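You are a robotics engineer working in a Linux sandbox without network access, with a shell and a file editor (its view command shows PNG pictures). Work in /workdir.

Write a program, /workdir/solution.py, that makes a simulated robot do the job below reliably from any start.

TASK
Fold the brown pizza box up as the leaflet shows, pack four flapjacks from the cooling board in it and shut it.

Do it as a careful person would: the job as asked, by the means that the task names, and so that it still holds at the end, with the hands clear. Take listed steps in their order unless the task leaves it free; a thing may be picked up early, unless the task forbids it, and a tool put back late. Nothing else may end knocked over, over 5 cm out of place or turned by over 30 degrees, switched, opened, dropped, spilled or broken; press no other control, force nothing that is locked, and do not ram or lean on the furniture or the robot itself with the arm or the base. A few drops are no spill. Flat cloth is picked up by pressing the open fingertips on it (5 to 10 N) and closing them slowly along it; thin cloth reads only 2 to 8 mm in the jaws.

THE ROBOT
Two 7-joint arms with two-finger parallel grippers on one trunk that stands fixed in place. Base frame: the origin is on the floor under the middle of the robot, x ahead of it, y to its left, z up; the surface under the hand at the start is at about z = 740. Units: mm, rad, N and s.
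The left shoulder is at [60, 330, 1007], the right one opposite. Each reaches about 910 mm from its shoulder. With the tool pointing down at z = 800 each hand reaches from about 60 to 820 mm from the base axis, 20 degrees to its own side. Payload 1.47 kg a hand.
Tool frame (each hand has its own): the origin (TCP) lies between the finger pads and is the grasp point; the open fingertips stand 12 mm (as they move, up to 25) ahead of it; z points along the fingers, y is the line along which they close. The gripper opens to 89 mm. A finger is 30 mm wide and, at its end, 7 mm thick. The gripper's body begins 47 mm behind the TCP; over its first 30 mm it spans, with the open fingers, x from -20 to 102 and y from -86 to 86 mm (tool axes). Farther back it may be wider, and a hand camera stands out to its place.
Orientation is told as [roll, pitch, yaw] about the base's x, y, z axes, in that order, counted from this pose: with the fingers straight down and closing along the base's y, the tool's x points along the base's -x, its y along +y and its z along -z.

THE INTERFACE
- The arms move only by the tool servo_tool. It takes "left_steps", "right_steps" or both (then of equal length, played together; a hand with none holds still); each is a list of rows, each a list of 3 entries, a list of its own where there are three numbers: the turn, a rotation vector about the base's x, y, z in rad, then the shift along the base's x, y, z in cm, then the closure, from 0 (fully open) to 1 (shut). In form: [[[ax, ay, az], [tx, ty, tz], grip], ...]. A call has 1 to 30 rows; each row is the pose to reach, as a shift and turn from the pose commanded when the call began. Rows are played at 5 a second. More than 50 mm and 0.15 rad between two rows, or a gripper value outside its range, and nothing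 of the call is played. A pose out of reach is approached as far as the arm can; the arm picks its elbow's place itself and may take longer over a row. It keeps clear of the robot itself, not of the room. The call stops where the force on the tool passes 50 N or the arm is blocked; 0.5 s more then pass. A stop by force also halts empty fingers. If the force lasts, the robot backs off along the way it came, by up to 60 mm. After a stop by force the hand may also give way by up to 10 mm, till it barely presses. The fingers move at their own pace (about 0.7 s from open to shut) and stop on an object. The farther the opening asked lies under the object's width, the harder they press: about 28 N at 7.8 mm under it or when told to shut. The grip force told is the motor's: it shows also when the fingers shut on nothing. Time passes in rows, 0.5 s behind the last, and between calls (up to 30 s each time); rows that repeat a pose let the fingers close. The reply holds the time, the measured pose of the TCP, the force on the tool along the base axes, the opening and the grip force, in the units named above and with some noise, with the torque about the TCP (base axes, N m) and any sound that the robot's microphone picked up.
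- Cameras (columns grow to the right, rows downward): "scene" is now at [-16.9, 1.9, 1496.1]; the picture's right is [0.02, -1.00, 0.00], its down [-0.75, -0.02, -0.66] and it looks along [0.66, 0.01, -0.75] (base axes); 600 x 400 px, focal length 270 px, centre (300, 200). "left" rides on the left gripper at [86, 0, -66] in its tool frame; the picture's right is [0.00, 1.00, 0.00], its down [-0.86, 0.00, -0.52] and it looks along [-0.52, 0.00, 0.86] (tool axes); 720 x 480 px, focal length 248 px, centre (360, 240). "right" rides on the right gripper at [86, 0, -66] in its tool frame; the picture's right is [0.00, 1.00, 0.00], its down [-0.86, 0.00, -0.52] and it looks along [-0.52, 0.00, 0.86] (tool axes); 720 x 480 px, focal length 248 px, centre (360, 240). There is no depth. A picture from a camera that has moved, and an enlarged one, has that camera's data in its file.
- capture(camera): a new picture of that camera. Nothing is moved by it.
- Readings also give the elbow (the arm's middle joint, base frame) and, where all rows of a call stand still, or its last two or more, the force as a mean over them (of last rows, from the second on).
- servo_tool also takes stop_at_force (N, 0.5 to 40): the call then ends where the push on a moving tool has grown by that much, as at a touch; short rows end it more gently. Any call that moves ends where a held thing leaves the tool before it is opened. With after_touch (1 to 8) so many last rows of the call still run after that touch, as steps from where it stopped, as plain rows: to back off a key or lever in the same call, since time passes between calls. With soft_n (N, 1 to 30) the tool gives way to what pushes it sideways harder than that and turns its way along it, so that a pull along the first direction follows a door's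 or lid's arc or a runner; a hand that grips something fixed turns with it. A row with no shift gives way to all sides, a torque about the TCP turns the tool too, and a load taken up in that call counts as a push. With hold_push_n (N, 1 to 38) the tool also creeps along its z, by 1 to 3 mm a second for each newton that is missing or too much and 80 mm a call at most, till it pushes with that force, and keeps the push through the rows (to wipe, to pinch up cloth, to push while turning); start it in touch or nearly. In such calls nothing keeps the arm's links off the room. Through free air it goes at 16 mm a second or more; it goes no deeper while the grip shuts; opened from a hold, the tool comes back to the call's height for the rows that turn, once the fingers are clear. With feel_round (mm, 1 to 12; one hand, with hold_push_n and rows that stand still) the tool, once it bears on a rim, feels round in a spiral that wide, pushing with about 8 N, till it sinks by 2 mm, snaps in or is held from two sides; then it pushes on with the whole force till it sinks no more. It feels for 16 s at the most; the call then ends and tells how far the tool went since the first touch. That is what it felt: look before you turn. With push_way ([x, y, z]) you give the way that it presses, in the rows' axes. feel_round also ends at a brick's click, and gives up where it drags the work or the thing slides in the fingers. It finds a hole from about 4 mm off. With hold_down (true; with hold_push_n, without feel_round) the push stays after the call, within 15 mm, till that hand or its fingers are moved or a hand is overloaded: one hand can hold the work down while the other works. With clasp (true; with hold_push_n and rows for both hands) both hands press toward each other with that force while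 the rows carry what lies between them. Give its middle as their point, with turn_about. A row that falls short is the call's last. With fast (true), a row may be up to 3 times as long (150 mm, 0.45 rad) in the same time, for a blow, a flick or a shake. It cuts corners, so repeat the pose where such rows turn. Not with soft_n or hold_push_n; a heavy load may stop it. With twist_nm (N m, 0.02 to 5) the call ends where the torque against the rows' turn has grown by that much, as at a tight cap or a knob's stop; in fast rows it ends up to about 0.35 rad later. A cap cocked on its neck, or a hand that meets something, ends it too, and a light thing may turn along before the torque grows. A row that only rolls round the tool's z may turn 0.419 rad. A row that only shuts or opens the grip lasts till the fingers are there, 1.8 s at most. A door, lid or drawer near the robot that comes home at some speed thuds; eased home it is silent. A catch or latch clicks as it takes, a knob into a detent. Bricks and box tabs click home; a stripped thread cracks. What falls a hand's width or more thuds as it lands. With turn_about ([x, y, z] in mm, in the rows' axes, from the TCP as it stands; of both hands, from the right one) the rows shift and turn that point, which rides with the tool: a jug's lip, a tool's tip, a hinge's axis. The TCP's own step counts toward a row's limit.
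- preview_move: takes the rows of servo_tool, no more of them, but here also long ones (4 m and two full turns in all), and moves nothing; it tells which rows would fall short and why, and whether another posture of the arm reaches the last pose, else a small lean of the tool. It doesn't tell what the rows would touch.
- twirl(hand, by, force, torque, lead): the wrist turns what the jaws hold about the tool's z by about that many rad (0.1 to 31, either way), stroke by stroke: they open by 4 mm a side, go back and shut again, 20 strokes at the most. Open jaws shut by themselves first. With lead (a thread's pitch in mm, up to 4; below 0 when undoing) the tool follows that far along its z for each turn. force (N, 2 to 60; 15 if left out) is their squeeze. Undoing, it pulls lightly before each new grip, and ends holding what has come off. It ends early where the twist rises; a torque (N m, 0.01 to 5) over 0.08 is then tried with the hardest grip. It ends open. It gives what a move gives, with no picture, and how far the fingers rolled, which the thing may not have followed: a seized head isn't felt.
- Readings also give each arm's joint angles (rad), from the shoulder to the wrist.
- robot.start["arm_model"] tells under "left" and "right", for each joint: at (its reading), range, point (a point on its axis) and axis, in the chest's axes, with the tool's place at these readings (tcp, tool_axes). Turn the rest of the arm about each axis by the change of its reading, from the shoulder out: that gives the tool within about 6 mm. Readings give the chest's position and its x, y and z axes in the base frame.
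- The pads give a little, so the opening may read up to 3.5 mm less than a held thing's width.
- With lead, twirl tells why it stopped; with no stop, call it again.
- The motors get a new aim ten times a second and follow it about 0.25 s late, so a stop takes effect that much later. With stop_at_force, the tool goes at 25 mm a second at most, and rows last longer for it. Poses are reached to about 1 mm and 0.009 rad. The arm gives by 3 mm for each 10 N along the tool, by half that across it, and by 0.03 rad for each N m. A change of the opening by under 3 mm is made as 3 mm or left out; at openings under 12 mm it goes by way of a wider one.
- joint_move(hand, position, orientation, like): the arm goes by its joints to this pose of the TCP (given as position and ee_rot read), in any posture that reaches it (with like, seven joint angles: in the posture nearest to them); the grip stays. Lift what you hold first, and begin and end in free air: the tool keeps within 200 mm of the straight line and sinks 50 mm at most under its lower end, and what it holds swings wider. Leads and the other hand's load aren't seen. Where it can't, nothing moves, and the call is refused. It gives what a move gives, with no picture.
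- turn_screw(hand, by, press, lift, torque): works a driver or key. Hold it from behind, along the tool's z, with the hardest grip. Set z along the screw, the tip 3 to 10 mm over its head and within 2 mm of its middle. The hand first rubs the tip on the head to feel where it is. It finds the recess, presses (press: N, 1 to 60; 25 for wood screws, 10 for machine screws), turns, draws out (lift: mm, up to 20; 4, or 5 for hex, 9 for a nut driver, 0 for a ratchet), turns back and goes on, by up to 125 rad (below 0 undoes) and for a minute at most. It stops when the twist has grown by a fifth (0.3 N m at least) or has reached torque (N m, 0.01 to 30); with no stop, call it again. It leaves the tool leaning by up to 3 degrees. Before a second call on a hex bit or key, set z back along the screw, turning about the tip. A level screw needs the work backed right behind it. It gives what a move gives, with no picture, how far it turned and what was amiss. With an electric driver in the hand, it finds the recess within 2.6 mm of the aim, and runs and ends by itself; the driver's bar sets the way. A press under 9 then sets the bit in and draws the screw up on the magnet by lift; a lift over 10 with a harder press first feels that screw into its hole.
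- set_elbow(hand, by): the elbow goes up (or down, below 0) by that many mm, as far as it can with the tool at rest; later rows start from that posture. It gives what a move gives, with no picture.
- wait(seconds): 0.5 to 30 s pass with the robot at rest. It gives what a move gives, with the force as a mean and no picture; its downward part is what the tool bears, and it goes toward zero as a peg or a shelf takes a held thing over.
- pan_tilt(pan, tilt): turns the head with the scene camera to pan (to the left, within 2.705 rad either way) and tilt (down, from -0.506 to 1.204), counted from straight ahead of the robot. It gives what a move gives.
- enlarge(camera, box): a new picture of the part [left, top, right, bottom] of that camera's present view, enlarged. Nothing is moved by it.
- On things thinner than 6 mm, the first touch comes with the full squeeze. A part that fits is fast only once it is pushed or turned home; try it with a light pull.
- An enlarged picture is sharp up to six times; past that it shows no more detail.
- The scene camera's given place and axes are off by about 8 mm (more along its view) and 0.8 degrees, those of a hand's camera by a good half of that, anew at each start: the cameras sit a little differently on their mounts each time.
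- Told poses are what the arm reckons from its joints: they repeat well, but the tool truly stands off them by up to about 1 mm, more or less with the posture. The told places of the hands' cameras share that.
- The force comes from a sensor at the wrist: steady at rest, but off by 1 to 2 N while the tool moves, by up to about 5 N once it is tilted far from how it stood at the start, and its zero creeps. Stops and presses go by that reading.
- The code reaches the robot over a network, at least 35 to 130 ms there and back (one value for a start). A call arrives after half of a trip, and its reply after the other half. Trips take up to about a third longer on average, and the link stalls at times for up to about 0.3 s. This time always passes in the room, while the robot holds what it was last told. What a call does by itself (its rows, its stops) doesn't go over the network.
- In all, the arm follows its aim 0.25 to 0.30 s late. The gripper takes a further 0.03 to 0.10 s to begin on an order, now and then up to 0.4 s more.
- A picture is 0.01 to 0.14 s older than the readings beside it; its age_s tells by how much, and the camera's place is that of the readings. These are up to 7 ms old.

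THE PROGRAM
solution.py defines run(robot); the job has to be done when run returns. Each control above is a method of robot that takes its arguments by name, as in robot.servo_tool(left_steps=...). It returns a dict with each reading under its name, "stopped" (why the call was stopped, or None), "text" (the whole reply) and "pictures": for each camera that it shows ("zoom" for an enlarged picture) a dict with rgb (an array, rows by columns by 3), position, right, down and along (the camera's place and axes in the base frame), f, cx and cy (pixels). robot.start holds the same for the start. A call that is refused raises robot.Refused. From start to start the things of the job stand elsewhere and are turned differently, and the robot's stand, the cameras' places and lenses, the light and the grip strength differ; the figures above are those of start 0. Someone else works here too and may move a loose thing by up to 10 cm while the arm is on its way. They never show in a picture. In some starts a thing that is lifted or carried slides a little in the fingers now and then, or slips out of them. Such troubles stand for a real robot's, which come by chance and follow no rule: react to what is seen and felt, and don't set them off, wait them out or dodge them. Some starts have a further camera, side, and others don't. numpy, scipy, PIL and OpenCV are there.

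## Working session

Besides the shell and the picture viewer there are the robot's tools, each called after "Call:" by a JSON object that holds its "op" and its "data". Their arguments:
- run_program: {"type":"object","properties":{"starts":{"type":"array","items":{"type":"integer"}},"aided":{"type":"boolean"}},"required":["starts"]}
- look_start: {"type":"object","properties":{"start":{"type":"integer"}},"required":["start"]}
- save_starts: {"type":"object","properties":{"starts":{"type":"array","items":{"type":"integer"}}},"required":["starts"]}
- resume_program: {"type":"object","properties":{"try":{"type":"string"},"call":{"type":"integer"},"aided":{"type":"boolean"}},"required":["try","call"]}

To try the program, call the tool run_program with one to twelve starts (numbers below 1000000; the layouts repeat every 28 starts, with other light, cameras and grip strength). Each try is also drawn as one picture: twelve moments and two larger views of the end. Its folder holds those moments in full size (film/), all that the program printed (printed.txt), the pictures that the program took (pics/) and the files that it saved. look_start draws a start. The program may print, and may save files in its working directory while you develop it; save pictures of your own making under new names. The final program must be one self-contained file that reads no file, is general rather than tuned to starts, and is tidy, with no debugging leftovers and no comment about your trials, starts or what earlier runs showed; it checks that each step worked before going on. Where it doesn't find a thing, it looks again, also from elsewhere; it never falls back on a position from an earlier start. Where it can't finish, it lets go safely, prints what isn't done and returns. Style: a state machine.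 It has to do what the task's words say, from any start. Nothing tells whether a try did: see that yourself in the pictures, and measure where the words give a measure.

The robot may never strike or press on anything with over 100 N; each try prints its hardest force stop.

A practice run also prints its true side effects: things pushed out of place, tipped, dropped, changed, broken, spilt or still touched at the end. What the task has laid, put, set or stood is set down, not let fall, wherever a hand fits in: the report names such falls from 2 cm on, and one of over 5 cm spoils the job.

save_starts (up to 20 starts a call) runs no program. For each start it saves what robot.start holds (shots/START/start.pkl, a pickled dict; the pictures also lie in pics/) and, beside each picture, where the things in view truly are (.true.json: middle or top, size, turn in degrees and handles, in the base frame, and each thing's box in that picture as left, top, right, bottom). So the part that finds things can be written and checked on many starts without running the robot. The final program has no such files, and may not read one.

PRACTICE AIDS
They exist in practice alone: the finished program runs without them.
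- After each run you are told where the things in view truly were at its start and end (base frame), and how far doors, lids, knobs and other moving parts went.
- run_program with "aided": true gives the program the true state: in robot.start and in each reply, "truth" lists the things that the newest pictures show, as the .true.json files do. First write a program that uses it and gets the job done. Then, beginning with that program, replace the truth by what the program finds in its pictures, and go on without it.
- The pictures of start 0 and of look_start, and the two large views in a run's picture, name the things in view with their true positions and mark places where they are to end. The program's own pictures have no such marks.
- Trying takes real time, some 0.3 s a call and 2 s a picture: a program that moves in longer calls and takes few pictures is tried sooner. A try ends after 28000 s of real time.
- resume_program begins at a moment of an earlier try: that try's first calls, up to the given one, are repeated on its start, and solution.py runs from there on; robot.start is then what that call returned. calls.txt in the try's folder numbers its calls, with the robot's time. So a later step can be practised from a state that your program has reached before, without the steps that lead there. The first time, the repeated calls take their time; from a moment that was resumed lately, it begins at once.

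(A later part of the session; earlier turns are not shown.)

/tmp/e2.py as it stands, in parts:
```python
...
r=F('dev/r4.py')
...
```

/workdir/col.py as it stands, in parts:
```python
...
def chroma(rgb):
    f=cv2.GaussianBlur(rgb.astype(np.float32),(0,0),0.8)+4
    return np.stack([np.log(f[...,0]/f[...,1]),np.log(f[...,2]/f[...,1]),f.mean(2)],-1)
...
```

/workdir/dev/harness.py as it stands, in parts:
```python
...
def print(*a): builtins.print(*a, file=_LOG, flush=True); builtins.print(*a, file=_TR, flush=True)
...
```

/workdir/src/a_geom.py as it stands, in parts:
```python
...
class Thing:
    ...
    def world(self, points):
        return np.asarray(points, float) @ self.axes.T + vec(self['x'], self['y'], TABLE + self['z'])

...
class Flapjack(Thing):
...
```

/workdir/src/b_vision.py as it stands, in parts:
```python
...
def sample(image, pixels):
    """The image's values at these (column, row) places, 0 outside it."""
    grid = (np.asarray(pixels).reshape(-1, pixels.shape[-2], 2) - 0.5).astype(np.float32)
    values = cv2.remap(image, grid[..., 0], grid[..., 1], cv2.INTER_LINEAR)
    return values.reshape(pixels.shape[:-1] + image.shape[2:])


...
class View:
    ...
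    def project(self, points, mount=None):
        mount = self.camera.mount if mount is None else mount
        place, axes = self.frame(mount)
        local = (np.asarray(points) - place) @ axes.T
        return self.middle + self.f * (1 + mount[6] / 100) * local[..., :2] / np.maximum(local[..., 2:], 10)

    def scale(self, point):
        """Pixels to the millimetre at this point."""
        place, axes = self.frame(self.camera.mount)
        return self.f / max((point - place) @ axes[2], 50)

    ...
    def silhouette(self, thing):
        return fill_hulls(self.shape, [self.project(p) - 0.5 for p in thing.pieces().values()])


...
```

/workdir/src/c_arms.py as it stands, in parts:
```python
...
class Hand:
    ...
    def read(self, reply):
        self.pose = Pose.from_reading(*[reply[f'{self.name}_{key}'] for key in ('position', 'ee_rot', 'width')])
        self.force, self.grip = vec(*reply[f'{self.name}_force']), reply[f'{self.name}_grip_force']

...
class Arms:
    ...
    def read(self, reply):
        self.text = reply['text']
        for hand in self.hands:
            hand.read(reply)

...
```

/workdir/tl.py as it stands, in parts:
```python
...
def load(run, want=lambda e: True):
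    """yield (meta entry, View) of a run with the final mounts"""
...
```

View /tmp/m.png

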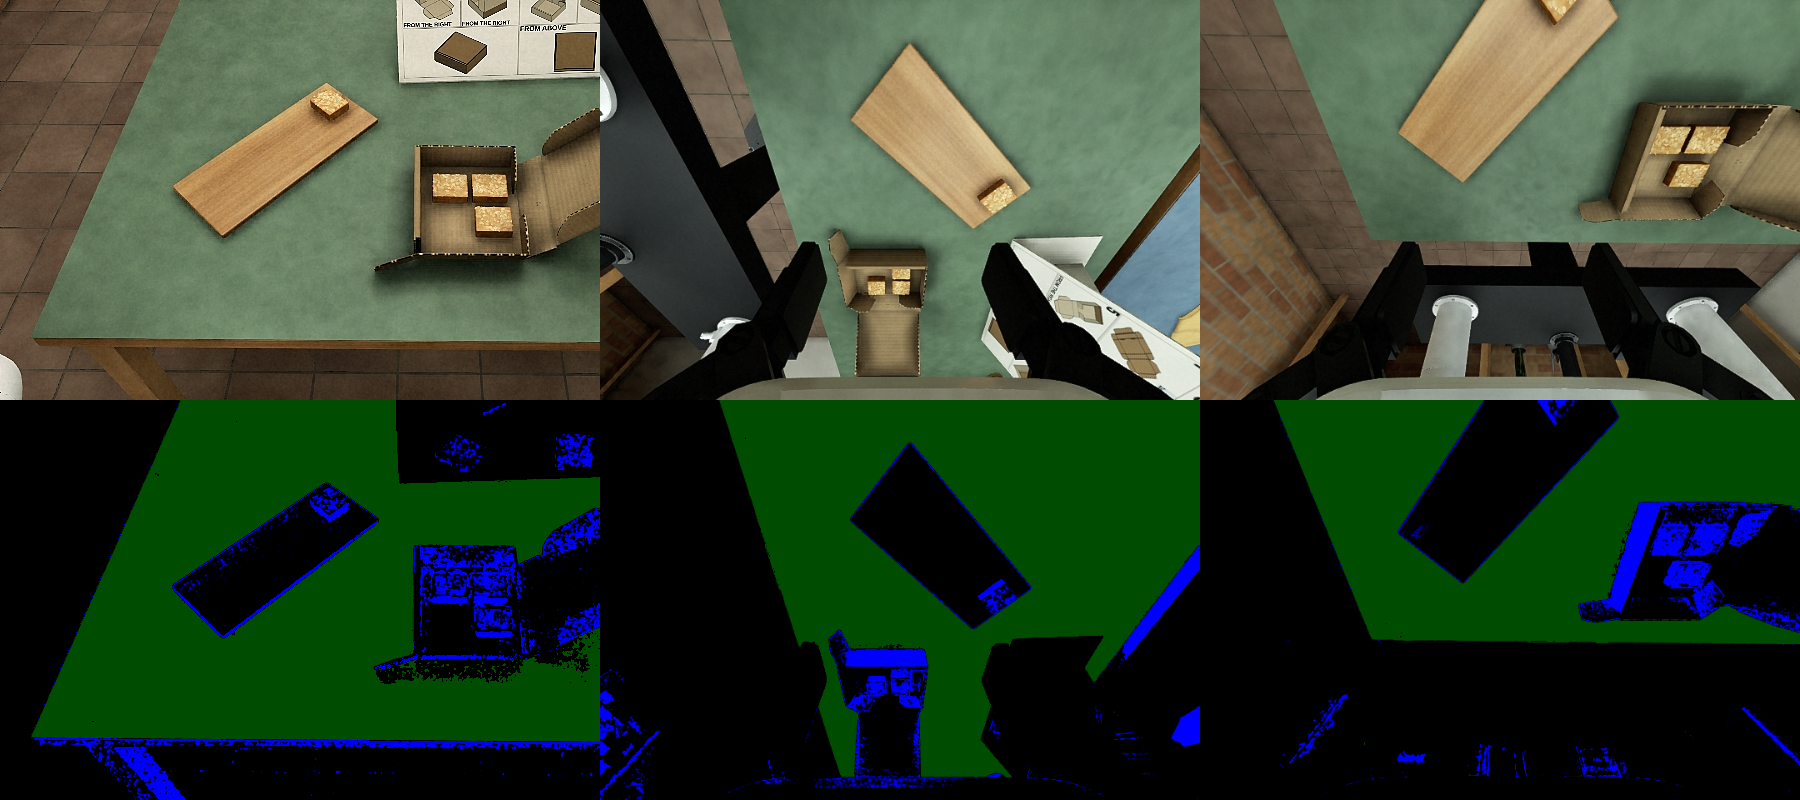

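```bash
cd /workdir && nproc && cat > t9.py <<'P'
exec(open('tl.py').read())
from multiprocessing import Pool
def mottle(v,k=11):
    g=np.clip(70*np.log(v.darkest+10)-150,0,255).astype(np.uint8)
    return cv2.blur(cv2.absdiff(g,cv2.medianBlur(g,k)).astype(np.float32),(5,5))
def one(run):
    out=[]
    for e,v in load(run,lambda e:e['kind']!='scene' and ('find_loose' in e['where'] or 'approach' in e['where'] or 'outside' in e['where'])):
        m=mottle(v); yellow=v.camera.card.sum()-v.chroma.sum(2)
        T=[Flapjack(x=t['centre'][0],y=t['centre'][1],z=10,yaw=t['yaw']) for t in e['truth'] if t['name']=='flapjack' and t['centre'][2]>755]
        allm=sum([v.silhouette(j) for j in T],np.zeros(v.shape,np.uint8))
        for j in T:
            px=v.project(j.world([[(u,w,18) for u in range(-22,23,2)] for w in range(-17,18,2)]))
            if sample(v.darkest,px).min()<15: continue
            s=v.silhouette(j); ring=(cv2.dilate(s,np.ones((21,21),np.uint8))>cv2.dilate(allm,np.ones((7,7),np.uint8)))&(v.brown>.6)&(v.bright>22)
            out.append((run[9:],e['n'],e['cam'],v.scale(j.world((0,0,18))),np.percentile(sample(m,px),[10,50]),np.percentile(m[ring],[50,90]),np.percentile(sample(yellow,px),[10,50])*100,np.percentile(yellow[ring],[50,90])*100))
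    return out
R=sum(Pool(2).map(one,sys.argv[1:]),[])
for run in dict.fromkeys(r[0] for r in R):
  for cam,lo,hi in(('scene',0,9),('left',0,1.1),('left',1.1,1.8),('left',1.8,9)):
    S=[r for r in R if r[0]==run and r[2]==cam and lo<=r[3]<hi]
    if S: print(run,cam,lo,len(S),'mottle in',np.mean([r[4] for r in S],0),'out',np.mean([r[5] for r in S],0),'yellow in',np.mean([r[6] for r in S],0),'out',np.mean([r[7] for r in S],0))
P
python3 t9.py 068_start0 068_start8 068_start19 068_start2 068_start17
```

```text
2
0 scene 0 4 mottle in [4.8 7.4] out [2.  4.7] yellow in [ 7.1 10.2] out [0.8 4.2]
0 left 1.1 8 mottle in [2.6 5.2] out [1.1 2.4] yellow in [6.  8.6] out [-6.3  0.8]
0 left 1.8 6 mottle in [2.5 5.3] out [1.  2.1] yellow in [6.9 9.6] out [-4.4  3.7]
8 scene 0 8 mottle in [4.5 6.8] out [2.  4.1] yellow in [3.6 6.7] out [-0.2  3.2]
8 left 0 11 mottle in [3.3 5.7] out [1.3 2.3] yellow in [3.1 6.2] out [-4.3 -1.9]
8 left 1.1 8 mottle in [2.5 5.3] out [1.2 2.5] yellow in [4.4 7.5] out [-5.1  1.2]
8 left 1.8 8 mottle in [2.1 4.8] out [1.2 2.4] yellow in [3.4 7.4] out [-3.4  5.9]
19 scene 0 4 mottle in [3.  4.8] out [1.4 4.3] yellow in [4.  6.5] out [-0.3  2.9]
19 left 0 2 mottle in [1.7 2.8] out [1.  2.4] yellow in [-0.1  2.2] out [-3.5 -0.5]
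19 left 1.1 13 mottle in [2.3 4.7] out [1.  2.4] yellow in [5.8 9.2] out [-4.  2.]
19 left 1.8 2 mottle in [1.5 4.1] out [1.  2.2] yellow in [5.7 9.4] out [-4.7  3.5]
2 scene 0 4 mottle in [3.7 5.8] out [1.6 4. ] yellow in [6.7 9.2] out [-0.6  1.6]
2 left 1.1 8 mottle in [2.6 5.2] out [1.2 2.8] yellow in [6.7 9.2] out [-4.4  3.2]
2 left 1.8 7 mottle in [2.4 5.2] out [1.3 3. ] yellow in [6.8 9.8] out [-2.9  6.5]
17 scene 0 4 mottle in [3.5 5.5] out [1.6 4.9] yellow in [5.8 8.5] out [1.8 5.3]
17 left 0 1 mottle in [3.8 6.1] out [1.4 3.1] yellow in [ 8.2 10.7] out [-2.6  0.3]
17 left 1.1 10 mottle in [2.9 5.7] out [1.2 2.7] yellow in [ 7.2 10.1] out [-3.3  2.2]
17 left 1.8 4 mottle in [2.3 5.2] out [1.  1.8] yellow in [6.9 9.7] out [-4.   2.8]
```

```bash
cd /workdir && wc -l src/*.py && cat src/a_geom.py src/b_vision.py
```

```text
  164 src/a_geom.py
  353 src/b_vision.py
  204 src/c_arms.py
  142 src/d_plans.py
  676 src/e_job.py
 1539 total
"""Fold a flat pizza box up, pack four flapjacks in it and shut it.

Lengths are in mm, forces in N and angles in degrees unless a name says otherwise.
The box frame has its origin on the table under the middle of the base and y toward the lid.
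The box is worked on with its lid to the robot's right, so that its +x side is the near one.
"""
import itertools
import math
import re
from collections import Counter, namedtuple
from enum import Enum

import cv2
import numpy as np
from scipy.optimize import least_squares
from scipy.spatial.transform import Rotation

TABLE = 740.0
UP = np.array([0.0, 0.0, 1.0])


class Trouble(Exception):
    """A step did not go as it should."""


# ---------------------------------------------------------------- geometry

def vec(*values):
    return np.array(values, float)


def sin(angle):
    return math.sin(math.radians(angle))


def cos(angle):
    return math.cos(math.radians(angle))


def heading(direction):
    return math.degrees(math.atan2(direction[1], direction[0]))


def way(angle):
    return vec(cos(angle), sin(angle), 0)


def wrap(angle, period=360):
    return (angle + period / 2) % period - period / 2


def from_rotvec(rotvec):
    return Rotation.from_rotvec(rotvec).as_matrix()


def to_rotvec(matrix):
    return Rotation.from_matrix(matrix).as_rotvec()


def about(axis, angle):
    return from_rotvec(np.asarray(axis, float) * math.radians(angle))


# ---------------------------------------------------------------- the things

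CARD = 3.0
SIDES = {'far': -1, 'near': 1}
NEAR, BACK, FAR, FRONT = 0, 90, 180, -90        # headings in the box frame
FLAPJACK = vec(52, 42, 18)
BOARD_HEIGHT = 10.0

Panel = namedtuple('Panel', 'parent crease out length outline')


def strip(half_a, y_a, half_b, y_b):
    return [(-half_a, y_a), (half_a, y_a), (half_b, y_b), (-half_b, y_b)]


def blank_panels():
    """The panels of the flat blank, parents first: a point of each crease and the way out from it."""
    panels = {
        'base': (None, (0, 76.5), (0, -1), 153, strip(81.5, -76.5, 81.5, 76.5)),
        'front wall': ('base', (0, -76.5), (0, -1), 48.1, strip(82, -76.5, 82, -124.6)),
        'wall top': ('front wall', (0, -124.6), (0, -1), 6.9, strip(79, -124.6, 79, -131.5)),
        'inner wall': ('wall top', (0, -131.5), (0, -1), 46, strip(79, -131.5, 76, -177.5)),
        'back wall': (None, (0, 76.5), (0, 1), 48.1, strip(82, 76.5, 82, 124.6)),
        'lid': ('back wall', (0, 124.6), (0, 1), 143.1, strip(77.3, 124.6, 77.3, 267.7)),
        'flap': ('lid', (0, 267.7), (0, 1), 39.8, strip(72, 267.7, 60.7, 307.5)),
    }
    for name, s in SIDES.items():
        def mirrored(*points):
            return [(s * x, y) for x, y in points]
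        side = f'{name} side'
        panels[side] = ('base', (s * 81.5, 0), (s, 0), 48.5,
                        mirrored((81.5, -73.3), (130, -73.3), (130, 73.3), (81.5, 73.3)))
        panels[f'{name} front ear'] = (side, (0, -73.3), (0, -1), 60.2, mirrored(
            (84.5, -73.3), (127.7, -73.3), (127.7, -113.5), (117.7, -133.5), (84.5, -133.5)))
        panels[f'{name} back ear'] = (side, (0, 73.3), (0, 1), 55.4, mirrored(
            (84.5, 73.3), (127.7, 73.3), (127.7, 108.7), (117.7, 128.7), (84.5, 128.7)))
        panels[f'{name} wing'] = ('lid', (s * 77.3, 0), (s, 0), 39.7, mirrored(
            (77.3, 128.5), (93, 137), (106, 151), (117, 175), (117, 246), (77.3, 261)))
        panels[f'{name} tab'] = ('inner wall', (0, -177.5), (0, -1), 3,
                                 mirrored((28, -177.5), (61, -177.5), (59, -180.5), (30, -180.5)))
    return {name: Panel(parent, vec(*crease, CARD / 2), vec(*out, 0), length, vec(*outline))
            for name, (parent, crease, out, length, outline) in panels.items()}


PANELS = blank_panels()


def prism(outline, height):
    return np.array([(x, y, z) for z in (0, height) for x, y in outline])


class Thing:
    """Something made of convex pieces that stands at x, y and yaw; `values` holds all that can vary."""

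    def __init__(self, **values):
        self.values = values

    def changed(self, **values):
        return type(self)(**{**self.values, **values})

    def __getitem__(self, name):
        return self.values.get(name, 0.0)

    @property
    def axes(self):
        return about(UP, self['yaw'])

    def world(self, points):
        return np.asarray(points, float) @ self.axes.T + vec(self['x'], self['y'], TABLE + self['z'])

    def corners(self):
        return np.vstack(list(self.pieces().values()))

    def local(self, points):
        return (np.asarray(points, float) - self.world(vec(0, 0, 0))) @ self.axes


class Box(Thing):
    """The box. A panel's name gives the angle of its crease, 0 when flat; base and back wall count from the table."""

    def pieces(self):
        frames, pieces = {None: (self.axes, self.world(vec(0, 0, 0)))}, {}
        for name, panel in PANELS.items():
            axes, origin = frames[panel.parent]
            if self[name]:
                fold = about(np.cross(panel.out, UP), self[name])
                axes, origin = axes @ fold, origin + axes @ (panel.crease - fold @ panel.crease)
            frames[name] = axes, origin
            pieces[name] = prism(panel.outline, CARD) @ axes.T + origin
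        return pieces


class Flapjack(Thing):
    def pieces(self):
        x, y = FLAPJACK[:2] / 2
        return {'flapjack': self.world(prism(strip(x, -y, x, y), FLAPJACK[2]))}

    def distance(self, other):
        return math.hypot(other['x'] - self['x'], other['y'] - self['y'])


# ---------------------------------------------------------------- vision

CARD_FROM_TABLE = vec(0.37, -0.07)      # step in (log red/green, log blue/green)
MAP_STEP = 3.0
MAP_ORIGIN = vec(180, -750)
MAP_SHAPE = (300, 480)


def map_points(height):
    """The world points of the overhead map's cells at this height over the table."""
    cells = np.stack(np.meshgrid(*map(np.arange, MAP_SHAPE), indexing='ij'), -1)
    return np.dstack([MAP_ORIGIN + cells * MAP_STEP, np.full(MAP_SHAPE, TABLE + height)])


def map_cells(points):
    return (np.asarray(points)[..., :2] - MAP_ORIGIN) / MAP_STEP


def sample(image, pixels):
    """The image's values at these (column, row) places, 0 outside it."""
    grid = (np.asarray(pixels).reshape(-1, pixels.shape[-2], 2) - 0.5).astype(np.float32)
    values = cv2.remap(image, grid[..., 0], grid[..., 1], cv2.INTER_LINEAR)
    return values.reshape(pixels.shape[:-1] + image.shape[2:])


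def fill_hulls(shape, outlines):
    mask = np.zeros(shape, np.uint8)
    for outline in outlines:
        hull = cv2.convexHull(np.clip(outline, -5000, 5000).astype(np.float32))
        cv2.fillConvexPoly(mask, np.round(hull * 16).astype(np.int32), 1, shift=4)
    return mask


class Camera:
    """What is learnt about one camera: how it sits on its mount and how it shows table and card."""

    def __init__(self, turn_doubt, shift_doubt):
        self.mount = np.zeros(7)        # turn, shift and the focal length's error in per cent
        self.doubt = vec(*[turn_doubt] * 3, *[shift_doubt] * 3, 1.5)
        self.table = self.card = None
        self.settled = False

    def guess_colours(self, chroma, bright):
        a, b = chroma[::3, ::3].transpose(2, 0, 1)
        lit = bright[::3, ::3] > 35
        green = lit & (a < 0) & (b < 0) & (a + b < -0.22) & (b > -0.45)
        if green.mean() > 0.025:
            self.table = np.median(chroma[::3, ::3][green], 0)
        if self.table is None:
            raise Trouble('the table is not in view')
        guess = self.table + CARD_FROM_TABLE
        brown = lit & (np.hypot(a - guess[0], b - guess[1]) < 0.07)
        if brown.sum() > 500:
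            self.card = np.median(chroma[::3, ::3][brown], 0)
        elif self.card is None:
            self.card = guess

    def settle_colours(self, views, box):
        """Take the colours for good from the blank and the table round it."""
        card, table = [], []
        for view in views:
            if view.camera is self:
                inside, lit = view.silhouette(box), view.bright > 35
                around = cv2.dilate(inside, np.ones((41, 41), np.uint8))
                card.append(view.chroma[(inside > 0) & lit])
                table.append(view.chroma[(around > inside) & lit & (view.evidence < -0.5)])
        self.card, self.table = np.median(np.vstack(card), 0), np.median(np.vstack(table), 0)
        self.settled = True


class View:
    """A picture. `brown` runs from 0 on the table to 1 on card; `plain` marks pixels that are either.

    `evidence` speaks for card (1) or table (-1), `oats` for or against flapjack; `floor` marks the tiles.
    """

    def __init__(self, camera, picture):
        self.camera = camera
        self.position = vec(*picture['position'])
        self.axes = np.array([picture[k] for k in ('right', 'down', 'along')], float)
        self.f, self.middle = picture['f'], vec(picture['cx'], picture['cy'])
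        rgb = cv2.GaussianBlur(np.asarray(picture['rgb'], np.float32), (0, 0), 0.7) + 4
        self.shape = rgb.shape[:2]
        self.bright = rgb.mean(2)
        self.chroma = np.log(rgb[..., ::2] / rgb[..., 1:2])
        self.darkest = rgb.min(2)
        if not camera.settled:
            camera.guess_colours(self.chroma, self.bright)
        span = camera.card - camera.table
        self.brown = ((self.chroma[..., 0] - camera.table[0]) / span[0]).astype(np.float32)
        blue = self.chroma[..., 1] - camera.table[1] - self.brown * span[1]
        shade = 0.25 * np.clip(self.brown, 0, 1)
        self.plain = ((blue < 0.08) & (blue > -0.08 - shade) & (self.bright > 22)).astype(np.float32)
        self.evidence = self.plain * np.clip(4 * self.brown - 2, -1, 1)
        self.floor = (blue > 0.08) & (self.brown > 0.85) & (self.bright > 30)
        yellow = camera.card.sum() - self.chroma.sum(2)
        self.oats = np.where(self.brown > 0.6, np.clip((yellow - 0.04) / 0.03, -1, 1), -1).astype(np.float32)
        self.oats[self.bright < 22] = 0

    def frame(self, mount):
        """The camera's true place and its axes as rows."""
        return self.position + mount[3:6] @ self.axes, from_rotvec(np.radians(mount[:3])) @ self.axes

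    def project(self, points, mount=None):
        mount = self.camera.mount if mount is None else mount
        place, axes = self.frame(mount)
        local = (np.asarray(points) - place) @ axes.T
        return self.middle + self.f * (1 + mount[6] / 100) * local[..., :2] / np.maximum(local[..., 2:], 10)

    def scale(self, point):
        """Pixels to the millimetre at this point."""
        place, axes = self.frame(self.camera.mount)
        return self.f / max((point - place) @ axes[2], 50)

    def speckle(self):
        """How mottled the picture is round each pixel; thin lines count for little."""
        shades = np.log(self.darkest + 10)
        ripple = cv2.blur(abs(shades - cv2.GaussianBlur(shades, (0, 0), 2)), (3, 3))
        return cv2.medianBlur(np.clip(2000 * ripple, 0, 255).astype(np.uint8), 11).astype(np.float32)

    def overhead(self, image, height=CARD / 2):
        return sample(image, self.project(map_points(height)))

    def shadow(self, thing):
        """The part of the overhead map that the thing hides from this camera."""
        place = self.frame(self.camera.mount)[0]
        outlines = [place + (p - place) * ((TABLE + CARD / 2 - place[2]) / (p[:, 2:] - place[2]))
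                    for p in thing.pieces().values()]
        return fill_hulls(MAP_SHAPE, [map_cells(p)[:, ::-1] for p in outlines])

    def silhouette(self, thing):
        return fill_hulls(self.shape, [self.project(p) - 0.5 for p in thing.pieces().values()])


def search(view, box, yaws):
    """Where on the table the box's outline suits the view best, and how well (1 at most)."""
    evidence = view.overhead(view.evidence)
    margin = 130
    padded = cv2.copyMakeBorder(evidence, *[margin] * 4, cv2.BORDER_CONSTANT, value=0)
    best = -math.inf, box
    for yaw in yaws:
        trial = box.changed(x=620.0, y=-100.0, yaw=float(yaw))
        inside = view.shadow(trial)
        around = cv2.dilate(inside, np.ones((11, 11), np.uint8))
        column, row, width, height = cv2.boundingRect(around)
        template = (2.0 * inside - around).astype(np.float32)[row:row + height, column:column + width]
        _, score, _, at = cv2.minMaxLoc(cv2.matchTemplate(padded, template, cv2.TM_CCORR))
        score /= around.sum()
        if score > best[0]:
            best = score, trial.changed(x=trial['x'] + (at[1] - margin - row) * MAP_STEP,
                                        y=trial['y'] + (at[0] - margin - column) * MAP_STEP)
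    return best[1], best[0]


class Outline:
    """Points on a thing's outline in a view, each with the card-to-table edge found within reach of it."""

    def __init__(self, view, thing, reach):
        self.view = view
        corners = thing.corners()
        self.scale = view.scale(corners.mean(0))
        ends, shares, normals = self.spread(thing)
        self.ends, self.shares, self.normals = ends, shares, normals
        run = abs((corners[ends[:, 1]] - corners[ends[:, 0]]) @ thing.axes)
        ways = np.stack([run[:, 0] > run[:, 1], run[:, 0] <= run[:, 1]], 1)
        pixels = view.project(self.points(corners))
        gap = max(3.0, 1.5 * self.scale)
        mask = view.silhouette(thing).astype(np.float32)
        free = sum(sample(mask, pixels + k * gap * normals) for k in (0.7, 1.2, 1.8)) < 0.3
        offsets = np.arange(-math.ceil(reach * self.scale + gap), math.ceil(reach * self.scale + gap) + 1)
        across = pixels[:, None] + offsets[:, None] * normals[:, None]
        brown, plain = sample(view.brown, across), sample(view.plain, across) > 0.9
        k, middle = int(round(gap)), len(offsets) // 2
        here, beyond = brown[:, k:-k - 1], brown[:, k + 1:-k]
        edge = ((here >= 0.5) & (beyond < 0.5) & (brown[:, :-2 * k - 1] > 0.7) & (brown[:, 2 * k + 1:] < 0.3)
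                & plain[:, :-2 * k - 1] & plain[:, 2 * k + 1:])
        where = offsets[k:-k - 1] + (here - 0.5) / np.maximum(here - beyond, 1e-3)
        where = np.where(edge, where, np.inf)
        offset = where[np.arange(len(where)), np.argmin(abs(where), 1)]
        found = free & np.isfinite(offset)
        self.seen = ways[free & plain[:, middle - k] & plain[:, middle + k]].sum(0)
        self.matched = ways[found & (abs(offset) < 2.5 + 1.5 * self.scale)].sum(0)
        self.ends, self.shares, self.normals = ends[found], shares[found], normals[found]
        self.targets = pixels[found] + offset[found, None] * normals[found]

    def spread(self, thing):
        """Points along every piece's hull, as pairs of corners with a share, and their outward normals."""
        ends, shares, normals, first = [], [], [], 0
        for piece in thing.pieces().values():
            pixels = self.view.project(piece)
            hull = cv2.convexHull(pixels.astype(np.float32), returnPoints=False)[:, 0]
            for a, b in zip(hull, np.roll(hull, -1)):
                along, length = pixels[b] - pixels[a], np.linalg.norm(piece[b] - piece[a])
                if length < 12 or np.linalg.norm(along) < 6:
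                    continue
                normal = vec(along[1], -along[0]) / np.linalg.norm(along)
                normal *= np.sign(normal @ (pixels[a] - pixels.mean(0)))
                for share in np.linspace(4, length - 4, int(min(length, np.linalg.norm(along)) / 4)) / length:
                    ends.append((first + a, first + b))
                    shares.append(share)
                    normals.append(normal)
            first += len(piece)
        return np.array(ends), np.array(shares)[:, None], np.array(normals)

    def points(self, corners):
        return corners[self.ends[:, 0]] * (1 - self.shares) + corners[self.ends[:, 1]] * self.shares

    def misses(self, corners, mount=None):
        """How far each point lies from its edge, in mm."""
        pixels = self.view.project(self.points(corners), mount)
        return ((pixels - self.targets) * self.normals).sum(1) / self.scale


def fit(views, box, folds=(), cameras=(), reaches=(25, 12, 6, 3)):
    """Fit the box's place, the named folds and the mounts of these cameras to the outlines in the views.

    Returns the box and the outlines that it then has.
    """
    names = ['x', 'y', 'yaw', *folds]
    for reach in reaches:
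        outlines = [Outline(view, box, reach) for view in views]
        start = vec(*[box[name] for name in names])

        def unpack(numbers):
            mounts = dict(zip(cameras, numbers[len(names):].reshape(-1, 7)))
            return box.changed(**dict(zip(names, numbers))), mounts

        def misses(numbers):
            trial, mounts = unpack(numbers)
            corners = trial.corners()
            gaps = np.concatenate([outline.misses(corners, mounts.get(outline.view.camera)) for outline in outlines])
            softened = np.sign(gaps) * np.sqrt(np.log1p((5 * gaps / reach) ** 2)) * reach / 5
            return np.concatenate([softened / 3, (numbers[:len(names)] - start) / 40,
                                   *[mount / camera.doubt for camera, mount in mounts.items()]])

        result = least_squares(misses, np.concatenate([start, *[camera.mount for camera in cameras]]),
                               x_scale='jac', max_nfev=20)
        box, mounts = unpack(result.x)
        for camera, mount in mounts.items():
            camera.mount = mount
    return box, [Outline(view, box, reaches[-1]) for view in views]


def fit_folds(views, box, names):
    """Try the named folds through their range for the angles that explain the views best.

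    Card should show where the model lies, and be dark where a wall of the open tray stands.
    """
    darks = []
    for view in views:
        card = (view.evidence > 0.5) & (view.silhouette(box) > 0)
        lit = np.percentile(view.bright[card], 80) if card.any() else 255
        darks.append((view.evidence > 0.5) * np.clip(6 - 10 * view.bright / lit, -1, 1))

    def worth(trial):
        pieces = trial.pieces()
        steep = [name for name, piece in pieces.items() if name not in ('back wall', 'lid', 'flap')
                 and piece[-1, 2] - piece[len(piece) // 2 - 1, 2] < 0.5 * CARD]
        total = -sum(abs(trial[name] - box[name]) for name in names)
        for view, dark in zip(views, darks):
            pixels = {name: view.project(piece) - 0.5 for name, piece in pieces.items()}
            total += cv2.sumElems((view.evidence - view.floor) * fill_hulls(view.shape, pixels.values()))[0]
            if 'lid' not in names:
                total += cv2.sumElems(dark * fill_hulls(view.shape, [pixels[name] for name in steep]))[0]
        return total

    best = box
    for name in names:
        group = [n for n in (PANELS[name].parent, name) if n in names]
        least = -36 if 'ear' in name.split() else 0
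        coarse = itertools.product(*[range(least if n == name else 0, 110, 6 * len(group)) for n in group])
        best = max([best, *(best.changed(**dict(zip(group, angles))) for angles in coarse)], key=worth)
        for step in 4, 2, 1:
            fine = itertools.product(*[(best[n], max(best[n] - step, least), best[n] + step) for n in group])
            best = max([best.changed(**dict(zip(group, angles))) for angles in fine], key=worth)
    return best


def agree(outlines):
    """Whether the model lies on the edges that the views show, on those across it as on those along it."""
    matched, seen = sum(o.matched for o in outlines), sum(o.seen for o in outlines)
    return matched.sum() >= 40 and all(matched >= 0.4 * seen - 3)


def fit_flapjack(view, evidence, jack):
    """Shift and turn the flapjack until its silhouette holds as much of the evidence as it can."""
    def worth(trial):
        return evidence[view.silhouette(trial) > 0].sum() - trial.distance(jack) * view.scale(jack.world((0, 0, 0))) ** 2

    def climb(trial):
        best = worth(trial)
        for step in 4, 4, 2, 2, 1, 1, 0.5:
            for name, change in itertools.product(('x', 'y', 'yaw'), (step, -step)):
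                while (score := worth(moved := trial.changed(**{name: trial[name] + change}))) > best:
                    best, trial = score, moved
        return best, trial

    return max((climb(jack.changed(yaw=jack['yaw'] + turn)) for turn in (0, 45, 90, 135)), key=lambda c: c[0])[1]


def find_flapjacks(view, height):
    """The flapjacks in the view, taken to lie at this height: yellow patches of their size with a speckled top."""
    evidence, found = view.oats.copy(), []
    for _ in range(12):
        patches = cv2.blur(view.overhead(evidence, height + FLAPJACK[2]), (11, 11))
        if patches.max() < 0.55:
            break
        x, y = MAP_ORIGIN + MAP_STEP * vec(*np.unravel_index(patches.argmax(), MAP_SHAPE))
        jack = fit_flapjack(view, evidence, Flapjack(x=x, y=y, z=height))
        inside = view.silhouette(jack)
        top = sample(view.darkest, view.project(jack.world(
            [[(u, v, FLAPJACK[2]) for u in range(-20, 21, 4)] for v in range(-15, 16, 3)])))
        if top.min() > 15 and np.median(abs(np.diff(top))) > 3 and evidence[inside > 0].mean() > 0.4:
            found.append(jack)
        evidence[cv2.dilate(inside, np.ones((3, 3), np.uint8)) > 0] = -1
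    return found


def covered_floor(view, box):
    """The (x, y) in the tray, one for each 4 square mm, at which the bright and mottled top of a flapjack shows."""
    grid = np.stack(np.meshgrid(np.arange(-74, 75, 2), np.arange(-60, 69, 2), [CARD + FLAPJACK[2]]), -1)[:, :, 0]
    pixels = view.project(box.world(grid))
    speckle, bright = sample(view.speckle(), pixels), sample(view.bright, pixels)
    mottled = speckle > np.percentile(speckle, 8) + 25
    covered = (mottled & (bright > 0.74 * np.percentile(bright, 95))).astype(np.uint8)
    covered = cv2.morphologyEx(covered, cv2.MORPH_CLOSE, np.ones((3, 3), np.uint8))
    return grid[cv2.morphologyEx(covered, cv2.MORPH_OPEN, np.ones((7, 7), np.uint8)) > 0][:, :2]


class Room:
    """The table's near edge and how far each place on the table is from everything but the box."""

    def __init__(self, view, box):
        evidence = view.overhead(view.evidence, 0)
        green = cv2.morphologyEx((evidence < -0.5).astype(np.uint8), cv2.MORPH_OPEN, np.ones((3, 3), np.uint8))
        hidden = cv2.dilate(view.shadow(box), np.ones((5, 5), np.uint8))
        hidden |= cv2.dilate(hidden, np.ones((25, 25), np.uint8)) & (view.overhead(view.bright, 0) < 45)
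        nearest = [np.argmax(column) for column in green.T if column.sum() > 40]
        if len(nearest) < 60:
            raise Trouble("the table's edge is not in view")
        row = int(np.percentile(nearest, 30))
        self.edge = MAP_ORIGIN[0] + (row - 0.5) * MAP_STEP
        taken = (1 - (green | hidden)).astype(np.uint8)
        taken[:row + 4] = 0
        taken = cv2.morphologyEx(taken, cv2.MORPH_OPEN, np.ones((4, 4), np.uint8))
        self.distance = cv2.distanceTransform(1 - taken, cv2.DIST_L2, 5) * MAP_STEP
        self.distance -= cv2.distanceTransform(taken, cv2.DIST_L2, 5) * MAP_STEP

    def clearance(self, points):
        cells = np.clip(np.round(map_cells(points)).astype(int), 0, np.array(MAP_SHAPE) - 1)
        return self.distance[cells[..., 0], cells[..., 1]]
```

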